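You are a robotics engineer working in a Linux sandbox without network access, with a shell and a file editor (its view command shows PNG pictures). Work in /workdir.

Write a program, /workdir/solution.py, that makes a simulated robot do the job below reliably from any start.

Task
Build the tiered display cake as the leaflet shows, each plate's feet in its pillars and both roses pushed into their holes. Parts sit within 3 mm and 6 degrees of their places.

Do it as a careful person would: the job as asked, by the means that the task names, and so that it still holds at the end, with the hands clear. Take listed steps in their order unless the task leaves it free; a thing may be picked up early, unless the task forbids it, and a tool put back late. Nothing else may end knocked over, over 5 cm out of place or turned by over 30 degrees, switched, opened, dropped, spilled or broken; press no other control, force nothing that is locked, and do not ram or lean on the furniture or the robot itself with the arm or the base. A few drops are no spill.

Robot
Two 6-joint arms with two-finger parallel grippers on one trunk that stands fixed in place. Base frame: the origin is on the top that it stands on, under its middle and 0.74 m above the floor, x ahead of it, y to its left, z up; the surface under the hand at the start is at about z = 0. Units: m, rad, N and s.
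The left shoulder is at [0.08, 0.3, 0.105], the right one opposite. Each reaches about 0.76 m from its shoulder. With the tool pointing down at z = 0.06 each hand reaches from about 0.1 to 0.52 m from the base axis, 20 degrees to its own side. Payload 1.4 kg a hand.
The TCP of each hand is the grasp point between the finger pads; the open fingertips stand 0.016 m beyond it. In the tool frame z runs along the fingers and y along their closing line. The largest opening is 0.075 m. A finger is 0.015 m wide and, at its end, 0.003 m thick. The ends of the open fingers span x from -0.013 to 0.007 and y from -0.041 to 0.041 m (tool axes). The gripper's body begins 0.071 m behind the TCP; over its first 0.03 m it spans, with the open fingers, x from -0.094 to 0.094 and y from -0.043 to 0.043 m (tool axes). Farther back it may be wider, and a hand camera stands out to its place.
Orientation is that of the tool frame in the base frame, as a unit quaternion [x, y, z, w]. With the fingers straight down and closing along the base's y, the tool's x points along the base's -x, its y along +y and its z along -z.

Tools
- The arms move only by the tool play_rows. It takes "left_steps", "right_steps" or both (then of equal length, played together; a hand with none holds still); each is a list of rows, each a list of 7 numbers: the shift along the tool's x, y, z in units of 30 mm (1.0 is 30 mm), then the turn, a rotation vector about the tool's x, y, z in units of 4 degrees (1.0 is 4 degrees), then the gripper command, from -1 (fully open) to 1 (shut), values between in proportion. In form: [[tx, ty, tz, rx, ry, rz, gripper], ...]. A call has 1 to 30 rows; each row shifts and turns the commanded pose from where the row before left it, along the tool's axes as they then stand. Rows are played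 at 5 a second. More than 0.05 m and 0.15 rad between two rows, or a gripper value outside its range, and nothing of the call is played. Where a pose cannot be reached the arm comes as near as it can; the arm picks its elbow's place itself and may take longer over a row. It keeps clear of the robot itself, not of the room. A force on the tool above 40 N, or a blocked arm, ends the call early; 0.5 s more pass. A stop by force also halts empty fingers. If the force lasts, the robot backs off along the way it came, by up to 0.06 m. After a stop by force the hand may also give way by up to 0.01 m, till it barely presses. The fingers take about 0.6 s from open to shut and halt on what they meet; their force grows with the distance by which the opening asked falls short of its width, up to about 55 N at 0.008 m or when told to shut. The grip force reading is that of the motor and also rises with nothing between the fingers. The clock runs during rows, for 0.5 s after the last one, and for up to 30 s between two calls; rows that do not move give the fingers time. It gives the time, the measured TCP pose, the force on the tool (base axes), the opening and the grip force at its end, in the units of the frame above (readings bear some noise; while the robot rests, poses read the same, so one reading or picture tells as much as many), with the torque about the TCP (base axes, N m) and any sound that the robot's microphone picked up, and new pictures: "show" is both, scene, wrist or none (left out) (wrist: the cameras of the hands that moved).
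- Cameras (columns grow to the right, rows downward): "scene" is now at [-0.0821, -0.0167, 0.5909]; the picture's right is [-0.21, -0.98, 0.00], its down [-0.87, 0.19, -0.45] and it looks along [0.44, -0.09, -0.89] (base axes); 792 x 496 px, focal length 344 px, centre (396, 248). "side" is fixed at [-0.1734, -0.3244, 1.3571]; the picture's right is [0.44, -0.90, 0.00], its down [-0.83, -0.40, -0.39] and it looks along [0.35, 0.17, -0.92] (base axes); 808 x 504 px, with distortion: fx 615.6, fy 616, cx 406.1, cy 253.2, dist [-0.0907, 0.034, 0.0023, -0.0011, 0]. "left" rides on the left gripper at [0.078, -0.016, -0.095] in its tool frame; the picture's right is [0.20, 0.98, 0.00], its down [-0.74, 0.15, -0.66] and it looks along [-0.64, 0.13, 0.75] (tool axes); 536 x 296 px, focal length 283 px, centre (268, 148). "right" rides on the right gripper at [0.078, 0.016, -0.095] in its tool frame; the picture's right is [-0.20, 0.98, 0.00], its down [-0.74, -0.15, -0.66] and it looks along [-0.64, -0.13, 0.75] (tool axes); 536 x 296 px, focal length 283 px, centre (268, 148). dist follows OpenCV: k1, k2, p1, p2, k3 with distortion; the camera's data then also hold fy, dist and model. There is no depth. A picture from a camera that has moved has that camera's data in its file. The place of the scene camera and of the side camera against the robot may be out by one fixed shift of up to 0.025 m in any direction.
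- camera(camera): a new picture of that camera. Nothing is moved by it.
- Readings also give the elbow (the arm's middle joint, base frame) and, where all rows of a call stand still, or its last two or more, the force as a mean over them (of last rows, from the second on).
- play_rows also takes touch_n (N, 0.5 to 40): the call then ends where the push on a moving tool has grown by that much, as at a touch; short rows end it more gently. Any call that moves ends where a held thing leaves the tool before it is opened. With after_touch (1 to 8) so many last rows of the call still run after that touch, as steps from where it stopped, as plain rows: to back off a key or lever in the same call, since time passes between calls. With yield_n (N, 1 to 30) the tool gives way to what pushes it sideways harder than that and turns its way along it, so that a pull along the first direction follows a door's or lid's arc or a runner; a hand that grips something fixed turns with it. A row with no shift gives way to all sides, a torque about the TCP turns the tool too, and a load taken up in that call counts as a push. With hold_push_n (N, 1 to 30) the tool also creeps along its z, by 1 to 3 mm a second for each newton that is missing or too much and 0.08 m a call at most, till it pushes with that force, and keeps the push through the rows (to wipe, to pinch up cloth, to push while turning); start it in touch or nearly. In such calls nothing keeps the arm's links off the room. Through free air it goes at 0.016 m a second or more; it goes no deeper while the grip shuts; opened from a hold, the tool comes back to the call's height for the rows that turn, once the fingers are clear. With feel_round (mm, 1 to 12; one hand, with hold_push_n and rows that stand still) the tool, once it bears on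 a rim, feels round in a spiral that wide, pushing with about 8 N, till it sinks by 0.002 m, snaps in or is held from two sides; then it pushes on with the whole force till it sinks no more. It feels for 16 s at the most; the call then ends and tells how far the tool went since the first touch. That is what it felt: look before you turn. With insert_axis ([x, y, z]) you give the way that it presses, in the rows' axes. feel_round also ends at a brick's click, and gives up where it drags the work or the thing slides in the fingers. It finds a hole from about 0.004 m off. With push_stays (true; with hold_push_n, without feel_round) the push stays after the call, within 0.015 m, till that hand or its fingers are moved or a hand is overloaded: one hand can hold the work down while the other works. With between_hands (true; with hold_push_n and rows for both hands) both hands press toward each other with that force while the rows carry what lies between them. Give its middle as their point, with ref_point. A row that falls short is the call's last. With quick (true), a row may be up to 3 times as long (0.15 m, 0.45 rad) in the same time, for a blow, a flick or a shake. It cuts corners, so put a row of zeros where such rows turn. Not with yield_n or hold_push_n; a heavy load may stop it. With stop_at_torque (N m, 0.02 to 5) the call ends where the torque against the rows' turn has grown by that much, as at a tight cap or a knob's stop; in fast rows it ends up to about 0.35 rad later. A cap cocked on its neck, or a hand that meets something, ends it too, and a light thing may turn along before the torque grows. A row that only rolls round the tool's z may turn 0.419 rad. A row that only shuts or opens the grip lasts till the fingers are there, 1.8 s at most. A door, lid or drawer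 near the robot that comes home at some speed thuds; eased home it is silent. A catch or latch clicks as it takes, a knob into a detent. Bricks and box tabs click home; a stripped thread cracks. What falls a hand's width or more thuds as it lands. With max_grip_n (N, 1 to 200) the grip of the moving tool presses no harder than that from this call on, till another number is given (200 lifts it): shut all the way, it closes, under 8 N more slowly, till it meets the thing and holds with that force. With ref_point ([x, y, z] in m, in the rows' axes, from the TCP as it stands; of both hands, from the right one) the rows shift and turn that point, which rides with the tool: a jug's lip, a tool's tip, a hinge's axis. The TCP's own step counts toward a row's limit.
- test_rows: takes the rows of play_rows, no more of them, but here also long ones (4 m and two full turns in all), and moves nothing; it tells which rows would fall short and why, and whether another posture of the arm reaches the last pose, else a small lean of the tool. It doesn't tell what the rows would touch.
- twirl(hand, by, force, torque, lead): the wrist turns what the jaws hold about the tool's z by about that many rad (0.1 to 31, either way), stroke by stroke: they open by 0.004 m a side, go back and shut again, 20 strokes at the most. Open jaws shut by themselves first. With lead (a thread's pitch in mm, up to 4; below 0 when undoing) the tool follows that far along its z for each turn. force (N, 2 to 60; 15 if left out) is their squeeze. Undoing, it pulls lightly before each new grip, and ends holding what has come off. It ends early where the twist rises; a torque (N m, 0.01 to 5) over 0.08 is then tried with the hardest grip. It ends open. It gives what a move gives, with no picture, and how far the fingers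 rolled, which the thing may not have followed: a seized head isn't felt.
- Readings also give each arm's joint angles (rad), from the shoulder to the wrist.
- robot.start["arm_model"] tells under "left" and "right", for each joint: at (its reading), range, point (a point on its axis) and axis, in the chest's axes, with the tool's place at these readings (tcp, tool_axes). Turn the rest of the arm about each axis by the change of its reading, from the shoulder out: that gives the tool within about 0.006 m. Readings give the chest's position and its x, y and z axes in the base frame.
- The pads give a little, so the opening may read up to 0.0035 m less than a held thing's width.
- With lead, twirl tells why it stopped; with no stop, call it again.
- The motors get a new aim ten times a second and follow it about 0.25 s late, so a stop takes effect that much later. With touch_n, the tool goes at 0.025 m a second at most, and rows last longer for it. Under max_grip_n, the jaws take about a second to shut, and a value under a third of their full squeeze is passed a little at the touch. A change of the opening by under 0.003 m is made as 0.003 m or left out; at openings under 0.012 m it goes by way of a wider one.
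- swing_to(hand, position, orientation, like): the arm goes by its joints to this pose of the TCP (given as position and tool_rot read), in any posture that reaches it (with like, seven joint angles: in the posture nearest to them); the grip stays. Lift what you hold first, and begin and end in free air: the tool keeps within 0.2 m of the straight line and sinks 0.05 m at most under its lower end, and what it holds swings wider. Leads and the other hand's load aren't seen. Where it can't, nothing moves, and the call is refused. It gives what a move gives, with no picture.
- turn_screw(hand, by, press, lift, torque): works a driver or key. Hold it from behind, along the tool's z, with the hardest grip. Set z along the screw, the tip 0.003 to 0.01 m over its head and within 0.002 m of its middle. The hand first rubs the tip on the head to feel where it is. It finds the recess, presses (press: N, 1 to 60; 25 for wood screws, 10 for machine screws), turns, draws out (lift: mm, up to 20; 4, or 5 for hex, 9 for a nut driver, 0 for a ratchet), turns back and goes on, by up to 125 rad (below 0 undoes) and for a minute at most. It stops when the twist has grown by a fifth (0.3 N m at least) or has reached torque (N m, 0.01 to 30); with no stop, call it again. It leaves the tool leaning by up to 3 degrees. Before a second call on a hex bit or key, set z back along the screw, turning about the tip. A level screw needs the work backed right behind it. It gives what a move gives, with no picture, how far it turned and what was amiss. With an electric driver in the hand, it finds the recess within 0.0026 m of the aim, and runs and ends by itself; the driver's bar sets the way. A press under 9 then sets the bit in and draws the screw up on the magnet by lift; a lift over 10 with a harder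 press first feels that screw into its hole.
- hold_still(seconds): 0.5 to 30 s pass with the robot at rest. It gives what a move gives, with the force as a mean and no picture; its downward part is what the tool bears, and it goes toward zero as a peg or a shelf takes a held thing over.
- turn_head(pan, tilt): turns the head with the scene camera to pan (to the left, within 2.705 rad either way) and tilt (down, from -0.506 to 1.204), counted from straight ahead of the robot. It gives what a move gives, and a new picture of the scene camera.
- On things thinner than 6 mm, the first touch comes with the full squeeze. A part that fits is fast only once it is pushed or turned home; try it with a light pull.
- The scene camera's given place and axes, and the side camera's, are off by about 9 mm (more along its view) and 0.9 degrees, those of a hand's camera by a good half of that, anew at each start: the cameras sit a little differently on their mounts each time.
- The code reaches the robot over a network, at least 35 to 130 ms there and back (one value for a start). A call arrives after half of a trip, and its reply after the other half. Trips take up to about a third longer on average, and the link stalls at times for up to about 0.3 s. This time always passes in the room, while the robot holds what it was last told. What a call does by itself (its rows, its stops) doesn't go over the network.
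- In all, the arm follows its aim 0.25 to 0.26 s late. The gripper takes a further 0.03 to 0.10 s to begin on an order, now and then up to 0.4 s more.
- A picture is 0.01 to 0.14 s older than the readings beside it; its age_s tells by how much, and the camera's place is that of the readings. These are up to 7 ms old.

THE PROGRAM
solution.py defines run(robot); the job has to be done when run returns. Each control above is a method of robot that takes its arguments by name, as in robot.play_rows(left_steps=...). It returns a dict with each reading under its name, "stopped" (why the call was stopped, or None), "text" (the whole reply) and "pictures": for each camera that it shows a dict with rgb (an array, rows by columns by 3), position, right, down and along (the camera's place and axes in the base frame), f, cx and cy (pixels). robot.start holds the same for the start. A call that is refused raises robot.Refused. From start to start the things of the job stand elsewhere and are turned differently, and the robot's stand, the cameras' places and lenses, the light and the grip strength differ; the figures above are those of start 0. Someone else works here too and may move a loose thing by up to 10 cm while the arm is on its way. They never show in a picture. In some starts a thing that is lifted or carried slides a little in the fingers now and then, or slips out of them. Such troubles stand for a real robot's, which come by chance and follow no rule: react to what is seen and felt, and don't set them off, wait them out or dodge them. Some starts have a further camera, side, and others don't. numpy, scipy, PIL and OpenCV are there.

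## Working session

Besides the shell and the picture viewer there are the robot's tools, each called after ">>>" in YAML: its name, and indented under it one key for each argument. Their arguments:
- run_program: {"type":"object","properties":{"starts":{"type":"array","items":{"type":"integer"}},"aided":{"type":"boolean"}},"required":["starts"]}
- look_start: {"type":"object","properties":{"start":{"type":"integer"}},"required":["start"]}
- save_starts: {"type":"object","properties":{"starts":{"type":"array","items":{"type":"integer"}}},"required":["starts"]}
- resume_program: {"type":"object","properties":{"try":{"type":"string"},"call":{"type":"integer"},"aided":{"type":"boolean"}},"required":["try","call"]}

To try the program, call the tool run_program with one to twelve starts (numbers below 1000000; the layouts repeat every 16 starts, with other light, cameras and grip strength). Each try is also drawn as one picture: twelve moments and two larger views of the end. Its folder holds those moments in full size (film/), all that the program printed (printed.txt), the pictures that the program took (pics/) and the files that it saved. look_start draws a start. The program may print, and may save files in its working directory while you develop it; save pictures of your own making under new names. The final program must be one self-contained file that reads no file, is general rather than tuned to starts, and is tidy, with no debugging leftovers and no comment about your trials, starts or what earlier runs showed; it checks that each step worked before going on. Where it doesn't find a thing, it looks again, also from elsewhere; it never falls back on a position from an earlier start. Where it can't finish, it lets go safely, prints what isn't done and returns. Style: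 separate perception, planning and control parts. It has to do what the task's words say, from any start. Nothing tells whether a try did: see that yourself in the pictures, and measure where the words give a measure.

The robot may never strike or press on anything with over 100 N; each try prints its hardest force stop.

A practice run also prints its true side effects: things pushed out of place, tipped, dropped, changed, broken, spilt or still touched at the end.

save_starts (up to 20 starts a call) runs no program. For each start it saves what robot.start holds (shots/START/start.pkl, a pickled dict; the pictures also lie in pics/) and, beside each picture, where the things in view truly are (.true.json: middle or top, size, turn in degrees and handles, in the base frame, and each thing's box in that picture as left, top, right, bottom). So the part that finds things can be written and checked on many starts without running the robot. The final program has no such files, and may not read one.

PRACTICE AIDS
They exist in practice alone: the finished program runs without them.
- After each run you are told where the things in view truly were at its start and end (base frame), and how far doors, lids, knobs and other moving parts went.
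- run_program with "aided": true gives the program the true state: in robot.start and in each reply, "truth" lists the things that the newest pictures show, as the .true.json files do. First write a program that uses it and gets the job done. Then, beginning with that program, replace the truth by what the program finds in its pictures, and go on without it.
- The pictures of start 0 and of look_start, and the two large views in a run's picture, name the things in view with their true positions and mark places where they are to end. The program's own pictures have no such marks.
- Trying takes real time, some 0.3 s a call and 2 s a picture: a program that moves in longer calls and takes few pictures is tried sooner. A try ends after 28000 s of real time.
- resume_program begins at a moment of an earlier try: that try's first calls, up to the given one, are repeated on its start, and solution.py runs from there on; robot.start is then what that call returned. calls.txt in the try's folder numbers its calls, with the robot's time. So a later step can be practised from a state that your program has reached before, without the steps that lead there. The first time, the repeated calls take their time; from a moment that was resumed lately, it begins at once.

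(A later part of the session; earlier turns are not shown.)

```bash
cd /workdir && cat src/i_scene.py
```

```text
# ======================================================================================
# The job
# ======================================================================================

class Bench:
    """Keeps track of what is where, by taking the cameras to where they see it."""

    SCAN = np.c_[tuple(grid([0.42, 0.17], [0.42, 0.2, -0.02, -0.24, -0.46], [0.0]))]

    def __init__(self, rig):
        self.rig = rig
        self.calibration = Calibration([arm.model for arm in rig.arms], [arm.read_pose for arm in rig.arms])
        self.tiers, self.furniture = {}, {}
        self.loose, self.seated = [], []
        self.floor, self.head = 0.135, None
        self.unrest, self.random = 0, np.random.default_rng(0)

    @property
    def fixtures(self):
        return list(self.tiers.values()) + list(self.furniture.values()) + self.seated

    @property
    def things(self):
        return self.fixtures + self.loose

    def besides(self, *ignored):
        return [thing for thing in self.things if thing not in ignored]

    def forget(self, part):
        self.loose = [other for other in self.loose if other is not part]
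        self.tiers.pop(part.shape, None)

    def remember(self, part, instead_of=None):
        self.forget(instead_of or part)
        if part.shape in TIER_NAMES:
            self.tiers[part.shape] = part
        else:
            self.loose.append(part)
        return part

    def build_in(self, part):
        if part.shape not in TIER_NAMES:
            self.forget(part)
            self.seated.append(part)

    # ---- Getting about ----

    @staticmethod
    def bulk_of(arm, drops=(0.0,)):
        space = Space(arm.model, [], None, arm.width, arm.load)
        radii = space.radii + 12 * MM * (space.group < 5)
        return np.concatenate([space.spheres(arm.q) - drop * UP for drop in drops]), np.tile(radii, len(drops))

    def space(self, arm):
        return Space(arm.model, self.things, self.bulk_of(self.rig.other(arm)), arm.width, arm.load, self.floor)

    def go(self, arm, q):
        """Takes an arm to a posture. The other arm makes way if it has to and can."""
        other, pace = self.rig.other(arm), 0.012 if arm.weight else 0.03
        if other.load or not self.space(arm).crowded(q):
            with suppress(Blocked):
                return arm.travel(self.space(arm), q, pace)
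        try:
            self.park(arm if other.load else other)
            return arm.travel(self.space(arm), q, pace)
        except Blocked:
            arm.model.shunned.append(q)
            raise

    def park(self, arm):
        side = arm.model.side
        q = arm.model.solve(pose(turn(2, 0.3 * side) @ turn(1, 135 * DEG), [0.28, 0.39 * side, 0.27]))
        if effort(arm.q, q) > 0.05:
            arm.travel(self.space(arm), q)

    def look(self, arm=None):
        return self.rig.look(arm) if arm else self.rig.look().placed(self.head)

    def lookouts(self, arm, target, ranges, elevations, sights, dislike, others):
        """Postures from which an arm's camera sees a target, each with its cost and the share of sights hidden."""
        other = self.rig.other(arm)
        space = Space(arm.model, self.things, other.load and self.bulk_of(other, (0, 0.035)), floor=self.floor)
        postures, cameras = viewpoints(space, target, ranges, elevations, asides=(-22, 0, 22))
        outward = cameras[:, :3, 3] - target
        cost = (0.3 * effort(postures, arm.q) + 4 * norm(outward) + dislike(unit(outward)) + 0.3 * stretch(arm.model, postures)
                + 8 * (1 + (unit(outward) * cameras[:, :3, 2]).sum(1)) + self.unrest * unit(outward) @ unit(self.random.normal(size=3)))
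        for n in np.argsort(cost)[:150]:
            bodies = [(arm.model, postures[n], WIDEST)] + [(other.model, other.q, other.width)] * bool(other.load)
            hidden = 1 - View(arm.first_picture, cameras[n], Bulk(bodies)).shows(sights, others).mean()
            if hidden < 0.7:
                yield cost[n] + 4 * hidden, arm, postures[n]
            if not hidden:
                break

    def watch(self, arms, target, ranges, elevations, sights=None, dislike=lambda outward: 0, ignored=()):
        """Takes a picture of a target with one of the arms, from the handiest place that has a clear sight of it."""
        sights = target[None] if sights is None else sights
        for places in ((ranges, elevations), ((0.2, 0.26, 0.33, 0.4), (8, 20, 35, 50, 65))):
            choices = [choice for arm in arms for choice in self.lookouts(arm, target, *places, sights, dislike, self.besides(*ignored))]
            if choices:
                _, arm, q = min(choices, key=lambda choice: choice[0])
                self.go(arm, q)
                arm.open()
                return self.look(arm)
        raise Blocked("no camera can get a sight of the place")

    def look_down(self, spot, ranges, ignored=None):
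        return self.watch(self.rig.arms, spot, ranges, (45, 58, 70), dislike=lambda outward: -4 * outward[:, 2],
                          ignored=ignored or self.things)

    # ---- Getting to know the place ----

    def explore(self):
        """Finds the large things and calibrates both arms by them; begins anew if that goes wrong."""
        for arm in self.rig.arms:
            arm.anchor()
        for self.unrest, pan in enumerate((0.0, 0.0, 0.5, -0.5)):
            self.calibration.reset()
            try:
                if self.unrest:
                    for arm in self.rig.arms:
                        self.park(arm)
                    self.rig.turn_head(pan)
                self.overview()
                self.calibration.mark(self.tiers[BOTTOM])
                self.park(self.rig.left)
                for arm in self.rig.arms:
                    self.park(self.rig.other(arm))
                    self.survey(arm, BOTTOM, 10, (0.2, 0.26, 0.32))
                self.find_tiers()
                note("calibrated", list(self.tiers.values()))  #D
                for arm in self.rig.arms:
                    self.park(arm)
                self.overview(self.tiers[BOTTOM])
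                self.floor = 0.075
                return
            except Setback as setback:
                print(f"looking round: {setback}")
                note("SETBACK", setback)  #D
        raise Setback("the tiers could not be found")

    def overview(self, cake=None):
        """Finds the bottom tier, the leaflet and the rack from the head, and the head's true pose by that tier."""
        view = self.rig.look()
        seen = find_fixture(BOTTOM, view, QUARTER, unsure=0.012)
        if not seen or seen.score < 0.5:
            raise Setback("the bottom tier is not in sight")
        cake = cake or self.remember(replace(seen, frame=levelled(seen.frame, 0.0)))
        view.frame = self.head = cake.frame @ inverse(nearest_turn(seen.frame, cake.frame)) @ view.frame
        for shape, yaws, lean in ((LEAFLET, range(-30, 31, 6), LEAFLET_LEAN), (RACK, range(-90, 90, 10), 0)):
            found = find_fixture(shape, view, np.array(yaws) * DEG, lean=lean, others=[cake])
            if found and found.score > 0.4:
                self.furniture[shape] = found
        if RACK in self.furniture:
            self.furniture[BRACKETS[RACK]] = Thing(BRACKETS[RACK], self.furniture[RACK].frame)
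        note("overview", seen, [t for t in self.furniture.values() if t.score])  #D

    def survey(self, arm, shape, count, ranges):
        """Calibrates an arm by pictures of a tier from many sides."""
        calibration, views, misfits = self.calibration, [], []
        postures, _ = viewpoints(self.space(arm), self.tiers[shape].at(UP * shape.top), ranges, (25, 40, 55, 70, 85), 0.04)
        for q in varied(postures[arm.model.slack(postures) > 0.15], count, arm.q):
            with suppress(Blocked):
                self.go(arm, q)
            views.append(self.look(arm))
            others = self.besides(self.tiers[shape])
            guess = slide(self.tiers[shape], views[-1], 0.06 if len(calibration.sightings[arm.model]) < 3 else 0.02, others)
            seen = fit(guess, views[-1:], near(guess.frame, 0.02, 0.06), others, (12, 8, 5, 3, 2))
            if seen.score > 0.55:
                calibration.add(arm.model, arm.read_pose, arm.lag, views[-1], seen)
                tips = find_fingertips(views, arm.model, arm.width) if len(views) > 4 else None
                if tips is not None:
                    calibration.tips[arm.model] = views[-1], arm.width, tips
                misfits.append(calibration.solve())
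                self.tiers.update(calibration.marks)
            note("cal", arm.hand, guess.score, seen.score, misfits[-1:], view=views[-1], things=[seen])  #D
        if len(misfits) < count // 2 or misfits[-1] > 2.5:
            raise Setback(f"the {arm.hand} camera's pictures of the {TIER_NAMES[shape]} do not agree")

    def find_tiers(self):
        """Looks for the two tiers on their stands: beside the bottom tier first, then all over the table."""
        self.tiers = {BOTTOM: self.tiers[BOTTOM]}
        self.furniture = {shape: thing for shape, thing in self.furniture.items() if shape in (RACK, LEAFLET)}
        for spot in [self.tiers[BOTTOM].centre + [0.06, -0.25, 0.03], *self.SCAN[::-1]]:
            missing = [shape for shape in STANDS if shape not in self.tiers]
            view = missing and self.look_down(spot, (0.3, 0.34))
            for shape in missing:
                tier = find_fixture(shape, view, QUARTER if shape is MIDDLE else [0.0], STAND_HEIGHT, others=self.fixtures)
                note("tier", tier, view=view, things=[tier])  #D
                if tier and tier.score > 0.5:
                    self.calibration.mark(self.remember(replace(tier, frame=levelled(tier.frame, STAND_HEIGHT))))
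        if len(self.tiers) < 3:
            raise Setback("a tier is not in sight")
        for shape in STANDS:
            self.survey(self.rig.arms[int(self.tiers[shape].centre[1] < 0)], shape, 3, (0.19, 0.24))
        for shape in STANDS:
            self.furniture[STANDS[shape]] = Thing(STANDS[shape], self.tiers[shape].frame)
            self.furniture[BRACKETS[shape]] = Thing(BRACKETS[shape], shift(self.tiers[shape].centre * [1, 1, 0]))

    # ---- Finding parts ----

    def take_stock(self, view, farthest, clues=CLUES):
        """Replaces what is known of the loose parts by what a view shows of them."""
        found = find_parts(view, self.fixtures, farthest, clues)
        note("stock", found, view=view, things=found, others=self.fixtures)  #D

        def outdated(part):
            in_sight = Outline(part, view, self.fixtures).share > 0.9 and norm(part.centre - view.eye) < farthest - 0.05
            return in_sight and (clues == CLUES_ON_CAKE[part.shape] or not self.on_a_tier(part)) or any(
                norm(part.centre - new.centre) < 0.02 and (new.shape is ROSE) == (part.shape is ROSE) for new in found)
        self.loose = [part for part in self.loose if not outdated(part)] + found
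        return found

    def on_a_tier(self, part):
        return any(norm(tier.local(part.centre)[:2]) < tier.shape.radius + 0.01 for tier in self.tiers.values())

    def search(self, names, clues_on_cake=CLUES):
        """Looks over the table and the tiers, with the head and then with the hands, until these parts are known."""
        def all_known():
            return not Counter(names) - Counter(part.name for part in self.loose)

        for arm in self.rig.arms:
            self.park(arm)
        self.take_stock(self.look(), 1.0)
        places = [(tier.at(UP * tier.shape.top), (0.22, 0.26), clues_on_cake) for tier in self.tiers.values()]
        for spot, ranges, clues in [(spot, (0.3, 0.34, 0.4), CLUES) for spot in self.SCAN] + places:
            if all_known():
                break
            with suppress(Blocked):
                self.take_stock(self.look_down(spot, ranges), 0.5, clues)

    def locate(self, name, passed_over=0):
        """A loose part of this name, freshly seen from above and from the side, and those views."""
        def room_round(part):
            return self.on_a_tier(part) + min(other.shape.distance(other.local(part.centre)) for other in self.besides(part))

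        known = sorted((part for part in self.loose if part.name == name), key=room_round, reverse=True)
        if not known:
            raise Setback("it is nowhere in sight")
        part = known[passed_over % len(known)]
        for _ in range(3):
            above, spot = self.look_down(part.centre, (0.21, 0.25, 0.3), self.loose), part.centre
            self.forget(part)
            found = self.take_stock(above, norm(above.eye - spot) + 0.13, CLUES_ON_CAKE[part.shape] if self.on_a_tier(part) else CLUES)
            part = min((part for part in found if part.name == name), key=lambda part: norm(part.centre - spot), default=None)
            if not part:
                raise Setback("it is not where it was")
            if norm(part.centre - spot) < 0.02:
                break
        aside = self.watch(self.rig.arms, part.centre, (0.16, 0.2, 0.25), (30, 42, 55), part.at(part.shape.spheres[0]),
                           lambda outward: outward @ (3 * unit(above.eye - part.centre) + [0.7, 0, 0]), [part])
        views, pixel = [above.doubted(), aside.doubted()], above.project(part.centre)
        seen = best([explain_patch(views, pixel, [part.shape], self.besides(part), levels_under(above, pixel, self.fixtures)),
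                     fit(part, views, resting_belief(part), self.besides(part))])
        note("located", part, seen, true_near(seen.centre), view=views, things=[seen], others=self.besides(part))  #D
        if seen.score < 0.35 or (seen.scores < 0.22).any():
            raise Setback("two pictures of it do not agree")
        return self.remember(replace(seen, name=name), part), views

    def locate_tier(self, rough):
        """A tier that is not yet built in, freshly seen, and the view of it."""
        view, others = self.look_down(rough.centre, (0.22, 0.26, 0.3)), self.besides(self.tiers.get(rough.shape))
        guess = slide(rough, view, 0.02, others)
        seen = fit(guess, [view], near(guess.frame, [0.01, 0.01, 0.3 * MM], [0.002, 0.002, 0.1]), others, (10, 6, 4, 2.5, 2))
        if seen.score < 0.5:
            found = [find_fixture(rough.shape, view, QUARTER, height, others=others, unsure=0.03) for height in np.arange(0.007, 0.22, 0.035)]
            seen = best([seen] + [tier for tier in found if tier])
        note("tier located", seen, true_near(seen.centre), view=view, things=[seen], others=others)  #D
        if seen.score < 0.5:
            raise Setback("it is not where it was")
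        self.remember(seen)
        self.take_stock(view, 0.4)
        return seen, [view]

    def follow_cake(self):
        """Looks whether the bottom tier was moved, and if so moves all that is built on it along."""
        cake, seen = self.tiers[BOTTOM], find_fixture(BOTTOM, self.look(), QUARTER)
        note("follow", seen)  #D
        if seen and seen.score > 0.5 and norm(seen.centre - cake.centre) > 4 * MM:
            motion = nearest_turn(levelled(seen.frame, 0.0), cake.frame) @ inverse(cake.frame)
            for thing in [thing for thing in self.things if norm(cake.local(thing.centre)[:2]) < 0.09]:
                thing.frame = motion @ thing.frame

    def anchored(self, view, tier):
        """The view with its camera's pose corrected by what it shows of a tier that is in place, or None."""
        others = self.besides(tier) + [arm.held for arm in self.rig.arms if arm.load]
        seen = fit(tier, [view], near(tier.frame, 1.5 * MM, 0.4 * DEG), others)
        note("anchor", seen.score, gap(tier.frame, seen.frame) * ([1e3] * 3 + [57.3] * 3))  #D
        return view.placed(tier.frame @ inverse(seen.frame) @ view.frame, 0.3 * MM) if seen.score > 0.4 else None
```

```bash
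cd /workdir && cat src/a_geometry.py src/b_shapes.py
```

```text
"""Builds the tiered display cake with a two-armed robot.

The file has five parts: geometry (the robot's and the parts' shapes), perception,
planning, control, and the job itself, which follows the leaflet's steps.
"""
from collections import Counter
from contextlib import suppress
from copy import copy
from dataclasses import dataclass, replace
from functools import cached_property

import cv2
import numpy as np
from scipy import ndimage
from scipy.optimize import least_squares
from scipy.spatial.transform import Rotation

# ======================================================================================
# Geometry
# ======================================================================================

DEG = np.pi / 180
MM = 1e-3
UP = np.array([0.0, 0.0, 1.0])
HANDS = ("left", "right")


def norm(v):
    return np.linalg.norm(v, axis=-1)


def unit(v):
    v = np.asarray(v, float)
    return v / np.maximum(norm(v), 1e-12)[..., None]


def wrap(angle, period=2 * np.pi):
    return (angle + period / 2) % period - period / 2


def rot(vector):
    return cv2.Rodrigues(np.asarray(vector, float))[0]


def rotvec(matrix):
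    return Rotation.from_matrix(matrix).as_rotvec()


def turn(axis, angle):
    """Rotation matrices about a coordinate axis (0, 1 or 2) for any array of angles."""
    angle = np.asarray(angle, float)
    i, j = (axis + 1) % 3, (axis + 2) % 3
    out = np.zeros(angle.shape + (3, 3))
    out[..., axis, axis] = 1
    out[..., i, i] = out[..., j, j] = np.cos(angle)
    out[..., j, i] = np.sin(angle)
    out[..., i, j] = -np.sin(angle)
    return out


def pose(rotation=np.eye(3), position=(0.0, 0.0, 0.0)):
    rotation, position = np.asarray(rotation, float), np.asarray(position, float)
    out = np.zeros(np.broadcast_shapes(rotation.shape[:-2], position.shape[:-1]) + (4, 4))
    out[..., :3, :3], out[..., :3, 3], out[..., 3, 3] = rotation, position, 1
    return out


def shift(vector):
    return pose(position=vector)


def inverse(frame):
    back = np.swapaxes(frame[..., :3, :3], -1, -2)
    return pose(back, -(back @ frame[..., :3, 3:])[..., 0])


def apply(frame, points):
    return points @ np.swapaxes(frame[..., :3, :3], -1, -2) + frame[..., None, :3, 3]


def nudge(frame, step):
    """The frame shifted and turned about its own origin by a 6-vector in outer axes."""
    return pose(rot(step[3:6]) @ frame[:3, :3], frame[:3, 3] + step[:3])


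def gap(start, goal):
    """The 6-vector that nudges one frame onto another."""
    turned = rotvec(goal[..., :3, :3] @ np.swapaxes(start[..., :3, :3], -1, -2))
    return np.concatenate([goal[..., :3, 3] - start[..., :3, 3], turned], -1)


def axis_frame(axis, origin):
    """A frame whose z is the axis and whose y is level."""
    axis = unit(axis)
    azimuth, tilt = np.arctan2(axis[..., 1], axis[..., 0]), np.arccos(np.clip(axis[..., 2], -1, 1))
    return pose(turn(2, azimuth) @ turn(1, tilt), origin)


def levelled(frame, height):
    return pose(turn(2, np.arctan2(frame[1, 0], frame[0, 0])), [*frame[:2, 3], height])


def nearest_turn(frame, other):
    """Of a frame's four quarter turns about its z, the one that is most like another frame."""
    return min(frame @ pose(turn(2, np.arange(4) * np.pi / 2)), key=lambda turned: norm(gap(other, turned)[3:]))


def ring(radius, height, angles):
    return np.stack(np.broadcast_arrays(radius * np.cos(angles), radius * np.sin(angles), height), -1)


def grid(*axes):
    """Every combination of the given values, as one flat array for each axis."""
    return [a.ravel() for a in np.meshgrid(*axes, indexing="ij")]


class ArmModel:
    """Kinematics and bulk of one arm, with the corrections that calibration finds."""

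    LOW = np.array([-2.58, -1.535, 0.035, -1.535, -1.535, -2.059])
    HIGH = np.array([2.58, 2.059, 3.054, 1.535, 1.535, 2.059])
    SHOULDER = np.array([0.02, 0.0, 0.0])
    UPPER = np.array([0.0, 0.0, 0.264])
    FORE = np.array([0.245, 0.0, 0.06])
    LINK = np.array([0.074, 0.0, 0.0])
    TOOL = pose([[0, 0, 1], [0, 1, 0], [-1, 0, 0]], [0.1663, 0.0, -0.044])
    # For each moving link: its centre of mass, its mass, and how many joints carry it.
    MASSES = [((0, 0, 0.132), 1.4, 2), ((0.12, 0, 0.055), 1.0, 3), ((0.05, 0, 0.05), 0.45, 4), ((-0.04, 0, -0.125), 1.0, 6)]
    # Spheres (x, z, radius in mm) that fill one finger, in tool axes.
    FINGER = MM * np.array(
        [(-2, 14.5, 1.5), (3, 14.5, 1.5), (-7, 8, 1.7), (0, 9, 1.7), (6, 9, 1.7), (-14, 0, 2.5), (-5, 0, 2.5), (5, 0, 2.5)]
        + [(x, -12, 3) for x in (-24, -10, 4)] + [(x, -24, 4.5) for x in (-34, -22, -10, 3)]
        + [(x, -38, 7) for x in (-46, -30, -15, 0)] + [(x, -59, 11) for x in (-84, -64, -44, -23, -2)])

    def __init__(self, hand):
        self.side = 1 if hand == "left" else -1
        self.base = shift([0.06, 0.3 * self.side, 0.105])
        self.offsets, self.softness = np.zeros(6), np.ones(3)
        self.mount, self.skew = np.eye(4), np.eye(4)
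        self.shunned = []
        lens_y = -17 * self.side
        body = [(x, y, -79, 13) for x in (-81, -56, -31, -6) for y in (-29, 0, 29)]
        body += [(-44, 0, z, 31) for z in (-115, -140, -165, -190)]
        body += [(x, lens_y * (x + 44) / 130, -122, 8) for x in (-5, 12, 29, 46, 63)]
        body += [(87, lens_y + y, -108, 18) for y in (-11, 11)]
        links = [[(0, 0, -70, 48), (10, 0, -10, 55)],
                 [(0, 0, z, 42) for z in (55, 100, 145, 190)] + [(0, 0, 255, 54)],
                 [(25, 0, 45, 48)] + [(x, 0, 60, 35) for x in (80, 120, 160, 200)] + [(245, 0, 60, 42)],
                 [(35, 0, 15, 36), (74, 0, 66, 41)], body]
        self.links = [MM * np.array(spheres, float) for spheres in links]
        self.radii = np.concatenate([s[:, 3] for s in self.links] + [self.FINGER[:, 2]] * 2)
        self.group = np.repeat(np.arange(6), [len(s) for s in self.links] + [2 * len(self.FINGER)])
        self.round = (self.group < 5) & ~np.isclose(self.radii, 13 * MM)

    def frames(self, q):
        q = np.asarray(q)
        waist = self.base @ pose(turn(2, q[..., 0]))
        upper = waist @ pose(turn(1, q[..., 1]), self.SHOULDER)
        fore = upper @ pose(turn(1, q[..., 2] - np.pi / 2), self.UPPER)
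        link = fore @ pose(turn(1, q[..., 3]), self.FORE)
        tool = link @ pose(turn(2, q[..., 4]) @ turn(0, q[..., 5]), self.LINK) @ self.TOOL
        return waist, upper, fore, link, tool

    def tool(self, q):
        return self.frames(q)[-1]

    def solve(self, tool):
        """Joint angles that put the tool at the given poses; NaN where out of reach."""
        wrist = inverse(self.base) @ tool @ inverse(self.TOOL)
        x, y, z = np.moveaxis(wrist[..., :3, 3], -1, 0)
        waist = np.arctan2(y, x)
        rest = turn(2, -waist) @ wrist[..., :3, :3]
        yaw = np.arcsin(np.clip(rest[..., 1, 0], -1, 1))
        pitch = np.arctan2(-rest[..., 2, 0], rest[..., 0, 0])
        rest = turn(2, -yaw) @ turn(1, -pitch) @ rest
        roll = np.arctan2(rest[..., 2, 1], rest[..., 1, 1])
        out = np.hypot(x, y) - self.SHOULDER[0] - self.LINK[0] * np.cos(pitch)
        high = z + self.LINK[0] * np.sin(pitch)
        a, b = norm(self.UPPER), norm(self.FORE)
        cosine = (out ** 2 + high ** 2 - a * a - b * b) / (2 * a * b)
        bend = np.arccos(np.where(np.abs(cosine) < 1, cosine, np.nan))
        shoulder = np.arctan2(out, high) - np.arctan2(b * np.sin(bend), a + b * np.cos(bend))
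        elbow = bend + np.arctan2(self.FORE[2], self.FORE[0])
        return np.stack([waist, shoulder, elbow, wrap(pitch - shoulder - elbow + np.pi / 2), yaw, roll], -1)

    def motors(self, read_pose):
        return self.solve(self.skew @ read_pose)

    def as_read(self, q):
        """The pose that the robot itself would give for a posture."""
        return inverse(self.skew) @ self.tool(q - self.offsets)

    def slack(self, q):
        """How far (rad) a posture is from the joints' limits, from singular ones and from those that proved blocked."""
        read = self.as_read(q)
        versions = np.array([q, q - self.offsets, self.solve(read)])
        room = np.minimum(np.minimum(versions - self.LOW, self.HIGH - versions).min(-1), versions[..., 2] - 0.5).min(0)
        wrist = (inverse(self.base) @ read @ inverse(self.TOOL))[..., :2, 3]
        room = np.minimum(room, 3 * ((wrist * ring(1, 0, q[..., 0])[..., :2]).sum(-1) - 0.085))
        for posture in self.shunned:
            room = np.minimum(room, 0.045 + 0.5 * norm(q - posture) ** 2)
        return np.nan_to_num(room, nan=-1.0)

    def torques(self, q, point, force):
        """The joint torques with which the tool exerts a force at a point."""
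        waist, upper, fore, link, tool = self.frames(q)
        wrist = tool @ inverse(self.TOOL)
        joints = zip((waist, upper, fore, link, link @ shift(self.LINK), wrist), (2, 1, 1, 1, 2, 0))
        return np.stack([(np.cross(point - frame[..., :3, 3], force) * frame[..., :3, axis]).sum(-1)
                         for frame, axis in joints], -1)

    def true_joints(self, motors):
        """Where the links are, given the motors' angles: they sag, and rest on one side of the gears' play."""
        weight = sum(self.torques(motors, apply(frame, np.array([centre]))[..., 0, :], -9.8 * mass * UP) * (np.arange(6) < joints)
                     for frame, (centre, mass, joints) in zip(self.frames(motors)[1:], self.MASSES))
        sag = weight * np.repeat(self.softness[:2] * [0.0008, 0.004], 3)
        play = 0.0025 * self.softness[2] * np.tanh(weight / [1e3, 0.3, 0.3, 0.05, 0.05, 0.05])
        return motors + self.offsets + sag + play

    def fingertips(self, width):
        """The corners of the fingers that the hand's camera sees as their ends."""
        return np.array([(7.4 * MM, s * (width / 2 + 0.9 * MM) - 0.4 * MM * self.side, 11.3 * MM) for s in (1, -1)])

    def finger_centres(self, width):
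        x, z, radius = self.FINGER.T
        return np.concatenate([np.c_[x, s * (width / 2 + radius), z] for s in (1, -1)])

    @staticmethod
    def hand_solids(width):
        """Both fingers and the gripper's body as planes (n, d), inside where n.p < d."""
        half = width / 2
        fingers = [[(0, -s, 0, -half - 0.0008), (1, 0, 0, 0.008), (0, 0, 1, 0.0155), (0, 0, -1, 0.07),
                    (-1, 0, 0.9, 0.02), (0, s, 0.3, half + 0.008)] for s in (1, -1)]
        body = [(1, 0, 0, 0.012), (-1, 0, 0, 0.096), (0, 1, 0, 0.045), (0, -1, 0, 0.045),
                (0, 0, 1, -0.062), (0, 0, -1, 0.094)]
        return np.array(fingers + [body])

    def spheres(self, q, width):
        frames = self.frames(q)
        parts = [apply(frame, link[:, :3]) for frame, link in zip(frames, self.links)]
        return np.concatenate(parts + [apply(frames[-1], self.finger_centres(width))], -2)


# What a surface looks like. OPEN is whatever lies behind a thing, VAGUE has no one colour.
OPEN, WHITE, CREAM, GOLD, RIM, RIBBON, PETAL, LEAF, DARK, WOOD, MARBLE, SHADE, VAGUE = range(13)
PALE = [WHITE, CREAM, MARBLE]


class Shape:
    """What a rigid body offers: cast (rays), lines (candidate edges) and distance (to points)."""

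    def edges(self, eye, spacing):
        """Points where the material changes as seen from the eye, the direction across
        each edge, and the materials before and beyond it."""
        points, tangents = self.lines(eye, spacing)
        across = unit(np.cross(points - eye, tangents))
        before, beyond = (self.cast(eye, unit(points + side * 6e-5 * across - eye))[1] for side in (-1, 1))
        flip = before == OPEN
        across[flip], before[flip], beyond[flip] = -across[flip], beyond[flip], OPEN
        keep = (before != beyond) & (before != VAGUE) & (beyond != VAGUE)
        return points[keep], across[keep], before[keep], beyond[keep]


class Board(Shape):
    """A box that stands on its frame's origin; sizes in mm."""

    def __init__(self, size, material):
        self.half, self.material = MM * np.array(size) / 2, material
        self.middle, self.top, self.reach = UP * self.half, 2 * self.half[2], norm(self.half)

    def cast(self, eye, rays):
        near_side = (self.middle - np.sign(rays) * self.half - eye) / (rays + 1e-12)
        far_side = (self.middle + np.sign(rays) * self.half - eye) / (rays + 1e-12)
        hit = (near_side.max(1) < far_side.min(1)) & (near_side.max(1) > 0)
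        return np.where(hit, near_side.max(1), np.inf), np.where(hit, self.material, OPEN)

    def lines(self, eye, spacing):
        points, tangents = [], []
        for axis, half in enumerate(self.half):
            steps = np.linspace(-1, 1, 2 + int(min(2 * half / spacing, 40)))[1:-1]
            points.append(np.roll(np.c_[tuple(grid(steps, [-1, 1], [-1, 1]))], axis, 1))
            tangents.append(np.tile(np.eye(3)[axis], (len(points[-1]), 1)))
        return np.concatenate(points) * self.half + self.middle, np.concatenate(tangents)

    def distance(self, points):
        return box_distance(np.abs(points - self.middle) - self.half)


class Turned(Shape):
    """A solid of revolution, with holes let into its top and feet set under it.

    A profile lists (radius, height, material of the stretch up to here) in mm, from the
    bottom upward. Height 0 is the face that the part rests on once it is seated.
    """

    def __init__(self, profile, holes=(), feet=()):
        self.profile = MM * np.array(profile, float)[:, :2]
        self.radius, self.top = self.profile.max(0)
        self.material = profile[int(np.argmax(self.profile[:, 1]))][2]
        self.holes = np.array([(x * MM, y * MM, self.top) for x, y, _ in holes]).reshape(-1, 3)
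        self.feet = np.array([(x * MM, y * MM, 0.0) for x, y in feet]).reshape(-1, 3)
        self.mouths = np.array([(bore + 1.5) * MM for _, _, bore in holes])
        turned = [(np.zeros(3), profile)]
        turned += [(at, [(bore + 1.5, 0, CREAM), (bore, -1.5, CREAM), (bore, -14, DARK), (0, -14, DARK)])
                   for at, (_, _, bore) in zip(self.holes, holes)]
        turned += [(at, [(0, -7, DARK), (2.3, -7, DARK), (3.7, -4, DARK), (3.7, 0, DARK)]) for at in self.feet]
        cones = np.array([(*(at + UP * z0 * MM), r0 * MM, (r1 - r0) * MM, (z1 - z0 or 0.02) * MM, material, n)
                          for n, (at, points) in enumerate(turned)
                          for (r0, z0, _), (r1, z1, material) in zip(points, points[1:])])
        self.origins, (self.start, self.flare, self.rise) = cones[:, :3], cones[:, 3:6].T
        self.materials, self.pierced = cones[:, 6].astype(int), cones[:, 7] == 0
        self.bottom = self.origins[:, 2].min()
        self.middle = UP * (self.top + self.bottom) / 2
        self.reach = np.hypot(self.radius, (self.top - self.bottom) / 2)

    def cast(self, eye, rays):
        origin, slope = eye - self.origins, self.flare / self.rise
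        radius = self.start + slope * origin[:, 2]
        climb = rays[:, 2:] * slope
        a = (rays[:, :2] ** 2).sum(1, keepdims=True) - climb ** 2
        b = rays[:, :2] @ origin[:, :2].T - radius * climb
        root = b * b - a * ((origin[:, :2] ** 2).sum(1) - radius ** 2)
        distance = (-b - np.sign(self.rise) * np.sqrt(np.abs(root))) / (a + 1e-30)
        share = (origin[:, 2] + distance * rays[:, 2:]) / self.rise
        distance[(root < 0) | (share < -1e-3) | (share > 1 + 1e-3) | (distance < 0)] = np.inf
        if len(self.holes) and eye[2] > self.top:
            on_top = eye + rays * (self.top - eye[2]) / np.minimum(rays[:, 2:], -1e-9)
            through = (norm(on_top[:, None] - self.holes) < 0.997 * self.mouths).any(1)
            distance[np.ix_(through, self.pierced)] = np.inf
        nearest = distance.min(1)
        return nearest, np.where(np.isfinite(nearest), self.materials[distance.argmin(1)], OPEN)

    def lines(self, eye, spacing):
        counts = np.where(self.start > 0, np.clip(2 * np.pi * self.start / spacing, 10, 110), 0).astype(int)
        cone = np.repeat(np.arange(len(counts)), counts)
        angle = 2 * np.pi * (np.arange(len(cone)) + 0.3) / counts[cone]
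        points = [self.origins[cone] + ring(self.start[cone], 0, angle)]
        tangents = [ring(1, 0, angle + np.pi / 2)]
        origin = eye - self.origins
        cosine = (self.start + self.flare / self.rise * origin[:, 2]) / (norm(origin[:, :2]) + 1e-9)
        counts = np.where(np.abs(cosine) < 1, np.hypot(self.flare, self.rise) / spacing + 0.6, 0).astype(int)
        cone = np.repeat(np.arange(len(counts)), counts)
        share = (np.arange(len(cone)) % counts[cone] + 0.5) / counts[cone]
        for side in (1, -1):
            angle = np.arctan2(origin[cone, 1], origin[cone, 0]) + side * np.arccos(cosine[cone])
            along = ring(self.flare[cone], self.rise[cone], angle)
            points.append(self.origins[cone] + ring(self.start[cone], 0, angle) + share[:, None] * along)
            tangents.append(along)
        return np.concatenate(points), np.concatenate(tangents)

    def distance(self, points):
        walls = self.rise > 1.2 * MM
        offset, half = points[..., None, :] - self.origins[walls], self.rise[walls] / 2
        radius = (self.start + self.flare / 2 + np.abs(self.flare) / 4)[walls]
        beyond = np.stack([norm(offset[..., :2]) - radius, np.abs(offset[..., 2] - half) - half], -1)
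        return box_distance(beyond).min(-1)

    @cached_property
    def spheres(self):
        """Centres and radii of spheres that stand for the part while it is carried."""
        if self.radius < 0.03:
            heights = np.linspace(self.bottom + 2 * MM, self.top - 0.6 * self.radius, 8)
            centres = heights[:, None] * UP
            return centres, np.minimum(self.radius, 0.55 * (heights - self.bottom))
        angles, cake = np.arange(0, 360, 12) * DEG, self.profile[-2, 0] + 3 * MM
        layers = [(ring(self.radius - 2 * MM, 2 * MM, angles), 2.5 * MM), (self.feet - 3 * MM * UP, 4 * MM),
                  (ring(cake - 15 * MM, self.top - 16 * MM, angles[::3]), 19 * MM)]
        return np.concatenate([c for c, _ in layers]), np.concatenate([np.full(len(c), r) for c, r in layers])


def box_distance(beyond):
    return norm(np.maximum(beyond, 0)) + np.minimum(beyond.max(-1), 0)


def square(half):
    return [(half, half), (-half, half), (-half, -half), (half, -half)]


def drum(radius, bottom, top):
    return Turned([(0, bottom, VAGUE), (radius, bottom, VAGUE), (radius, top, VAGUE), (0, top, VAGUE)])


def pillar_shape(collar, shaft, peg, height):
    return Turned([(0, -13, WHITE), (peg - 1.5, -13, WHITE), (peg, -9, WHITE), (peg, 0, WHITE), (collar, 0, WHITE),
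                   (collar, 3, WHITE), (shaft, 6, WHITE), (shaft, height - 10, WHITE), (collar, height - 10, WHITE),
                   (collar, height - 7.5, WHITE), (collar, height - 4.5, GOLD), (collar, height, WHITE),
                   (5.5, height, WHITE), (4, height - 2.5, WHITE), (4, height - 11, DARK), (0, height - 11, DARK)])


def tier_shape(plate, thick, cake, ribbon, height, holes, feet=()):
    face, edge = (GOLD, RIM) if feet else (MARBLE, MARBLE)
    return Turned([(0, 0, SHADE), (plate, 0, SHADE), (plate, thick, edge), (cake + 2.5, thick, face),
                   (cake + 2.5, thick + 3, VAGUE), (cake, thick + 5, VAGUE), (cake, ribbon, RIBBON),
                   (cake, height - 3, CREAM), (cake - 1, height - 1, CREAM), (cake - 3, height, CREAM),
                   (0, height, CREAM)], holes, feet)


TALL = pillar_shape(11, 8, 4, 50)
SHORT = pillar_shape(9, 6.8, 3.7, 40)
ROSE = Turned([(0, -13, WHITE), (1.4, -13, WHITE), (2.8, -9, WHITE), (2.8, 0, WHITE), (10, 0, LEAF), (12, 3, LEAF),
               (13.2, 3, PETAL), (15.2, 8, PETAL), (16.5, 17, PETAL), (12, 21.5, PETAL), (4, 24.5, PETAL), (0, 24.5, PETAL)])
BOTTOM = tier_shape(115, 10, 95, 27, 64, [(x, y, 4.7) for x, y in square(36.8)] + [(0, 0, 3.2)])
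MIDDLE = tier_shape(78, 4, 61.9, 19.7, 48, [(x, y, 3.8) for x, y in square(21.9)], square(36.8))
TOP = tier_shape(55, 4, 39, 19.7, 42, [(0, 0, 3.3)], square(21.9))
TIER_NAMES = {BOTTOM: "bottom tier", MIDDLE: "middle tier", TOP: "top tier"}
STAND_HEIGHT = 42 * MM
STANDS = {MIDDLE: drum(57, -42, -7), TOP: drum(38, -42, -7)}
WEIGHTS = {MIDDLE: 2.8, TOP: 1.2}
RACK = Board((106, 258, 20), WOOD)
BRACKETS = {MIDDLE: Board((22, 164, 7), VAGUE), TOP: Board((22, 124, 7), VAGUE), RACK: Board((154, 24, 7), VAGUE)}
# The heights of the faces on which a stray part may come to lie.
FACES = {RACK: [RACK.top], **{tier: [tier.profile[2, 1], tier.top] for tier in (BOTTOM, MIDDLE, TOP)}}
LEAFLET, LEAFLET_LEAN = Board((3, 420, 305), WHITE), 30 * DEG


@dataclass(eq=False)
class Thing:
    """A body where it was last seen, and how plainly the pictures showed it there."""
    shape: Shape
    frame: np.ndarray
    name: str = ""
    score: float = 0.0
    marks: tuple = ()    # for each view, how plainly it showed each edge point
    covariance: np.ndarray = None

    @property
    def support(self):
        """How much of the pictures this pose explains, beyond what chance would."""
        return sum((marks - 0.15).sum() for marks in self.marks)

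    @property
    def scores(self):
        """The score in each view; NaN where little of the thing was in sight."""
        return np.array([marks.mean() if len(marks) > 20 else np.nan for marks in self.marks])

    @property
    def axis(self):
        return self.frame[:3, 2]

    @property
    def centre(self):
        return self.at(self.shape.middle)

    def at(self, points):
        return points @ self.frame[:3, :3].T + self.frame[:3, 3]

    def local(self, points):
        return (points - self.frame[:3, 3]) @ self.frame[:3, :3]

    def moved(self, motion):
        return replace(self, frame=motion @ self.frame)

    def cast(self, eye, rays):
        return self.shape.cast(self.local(eye), rays @ self.frame[:3, :3])
```

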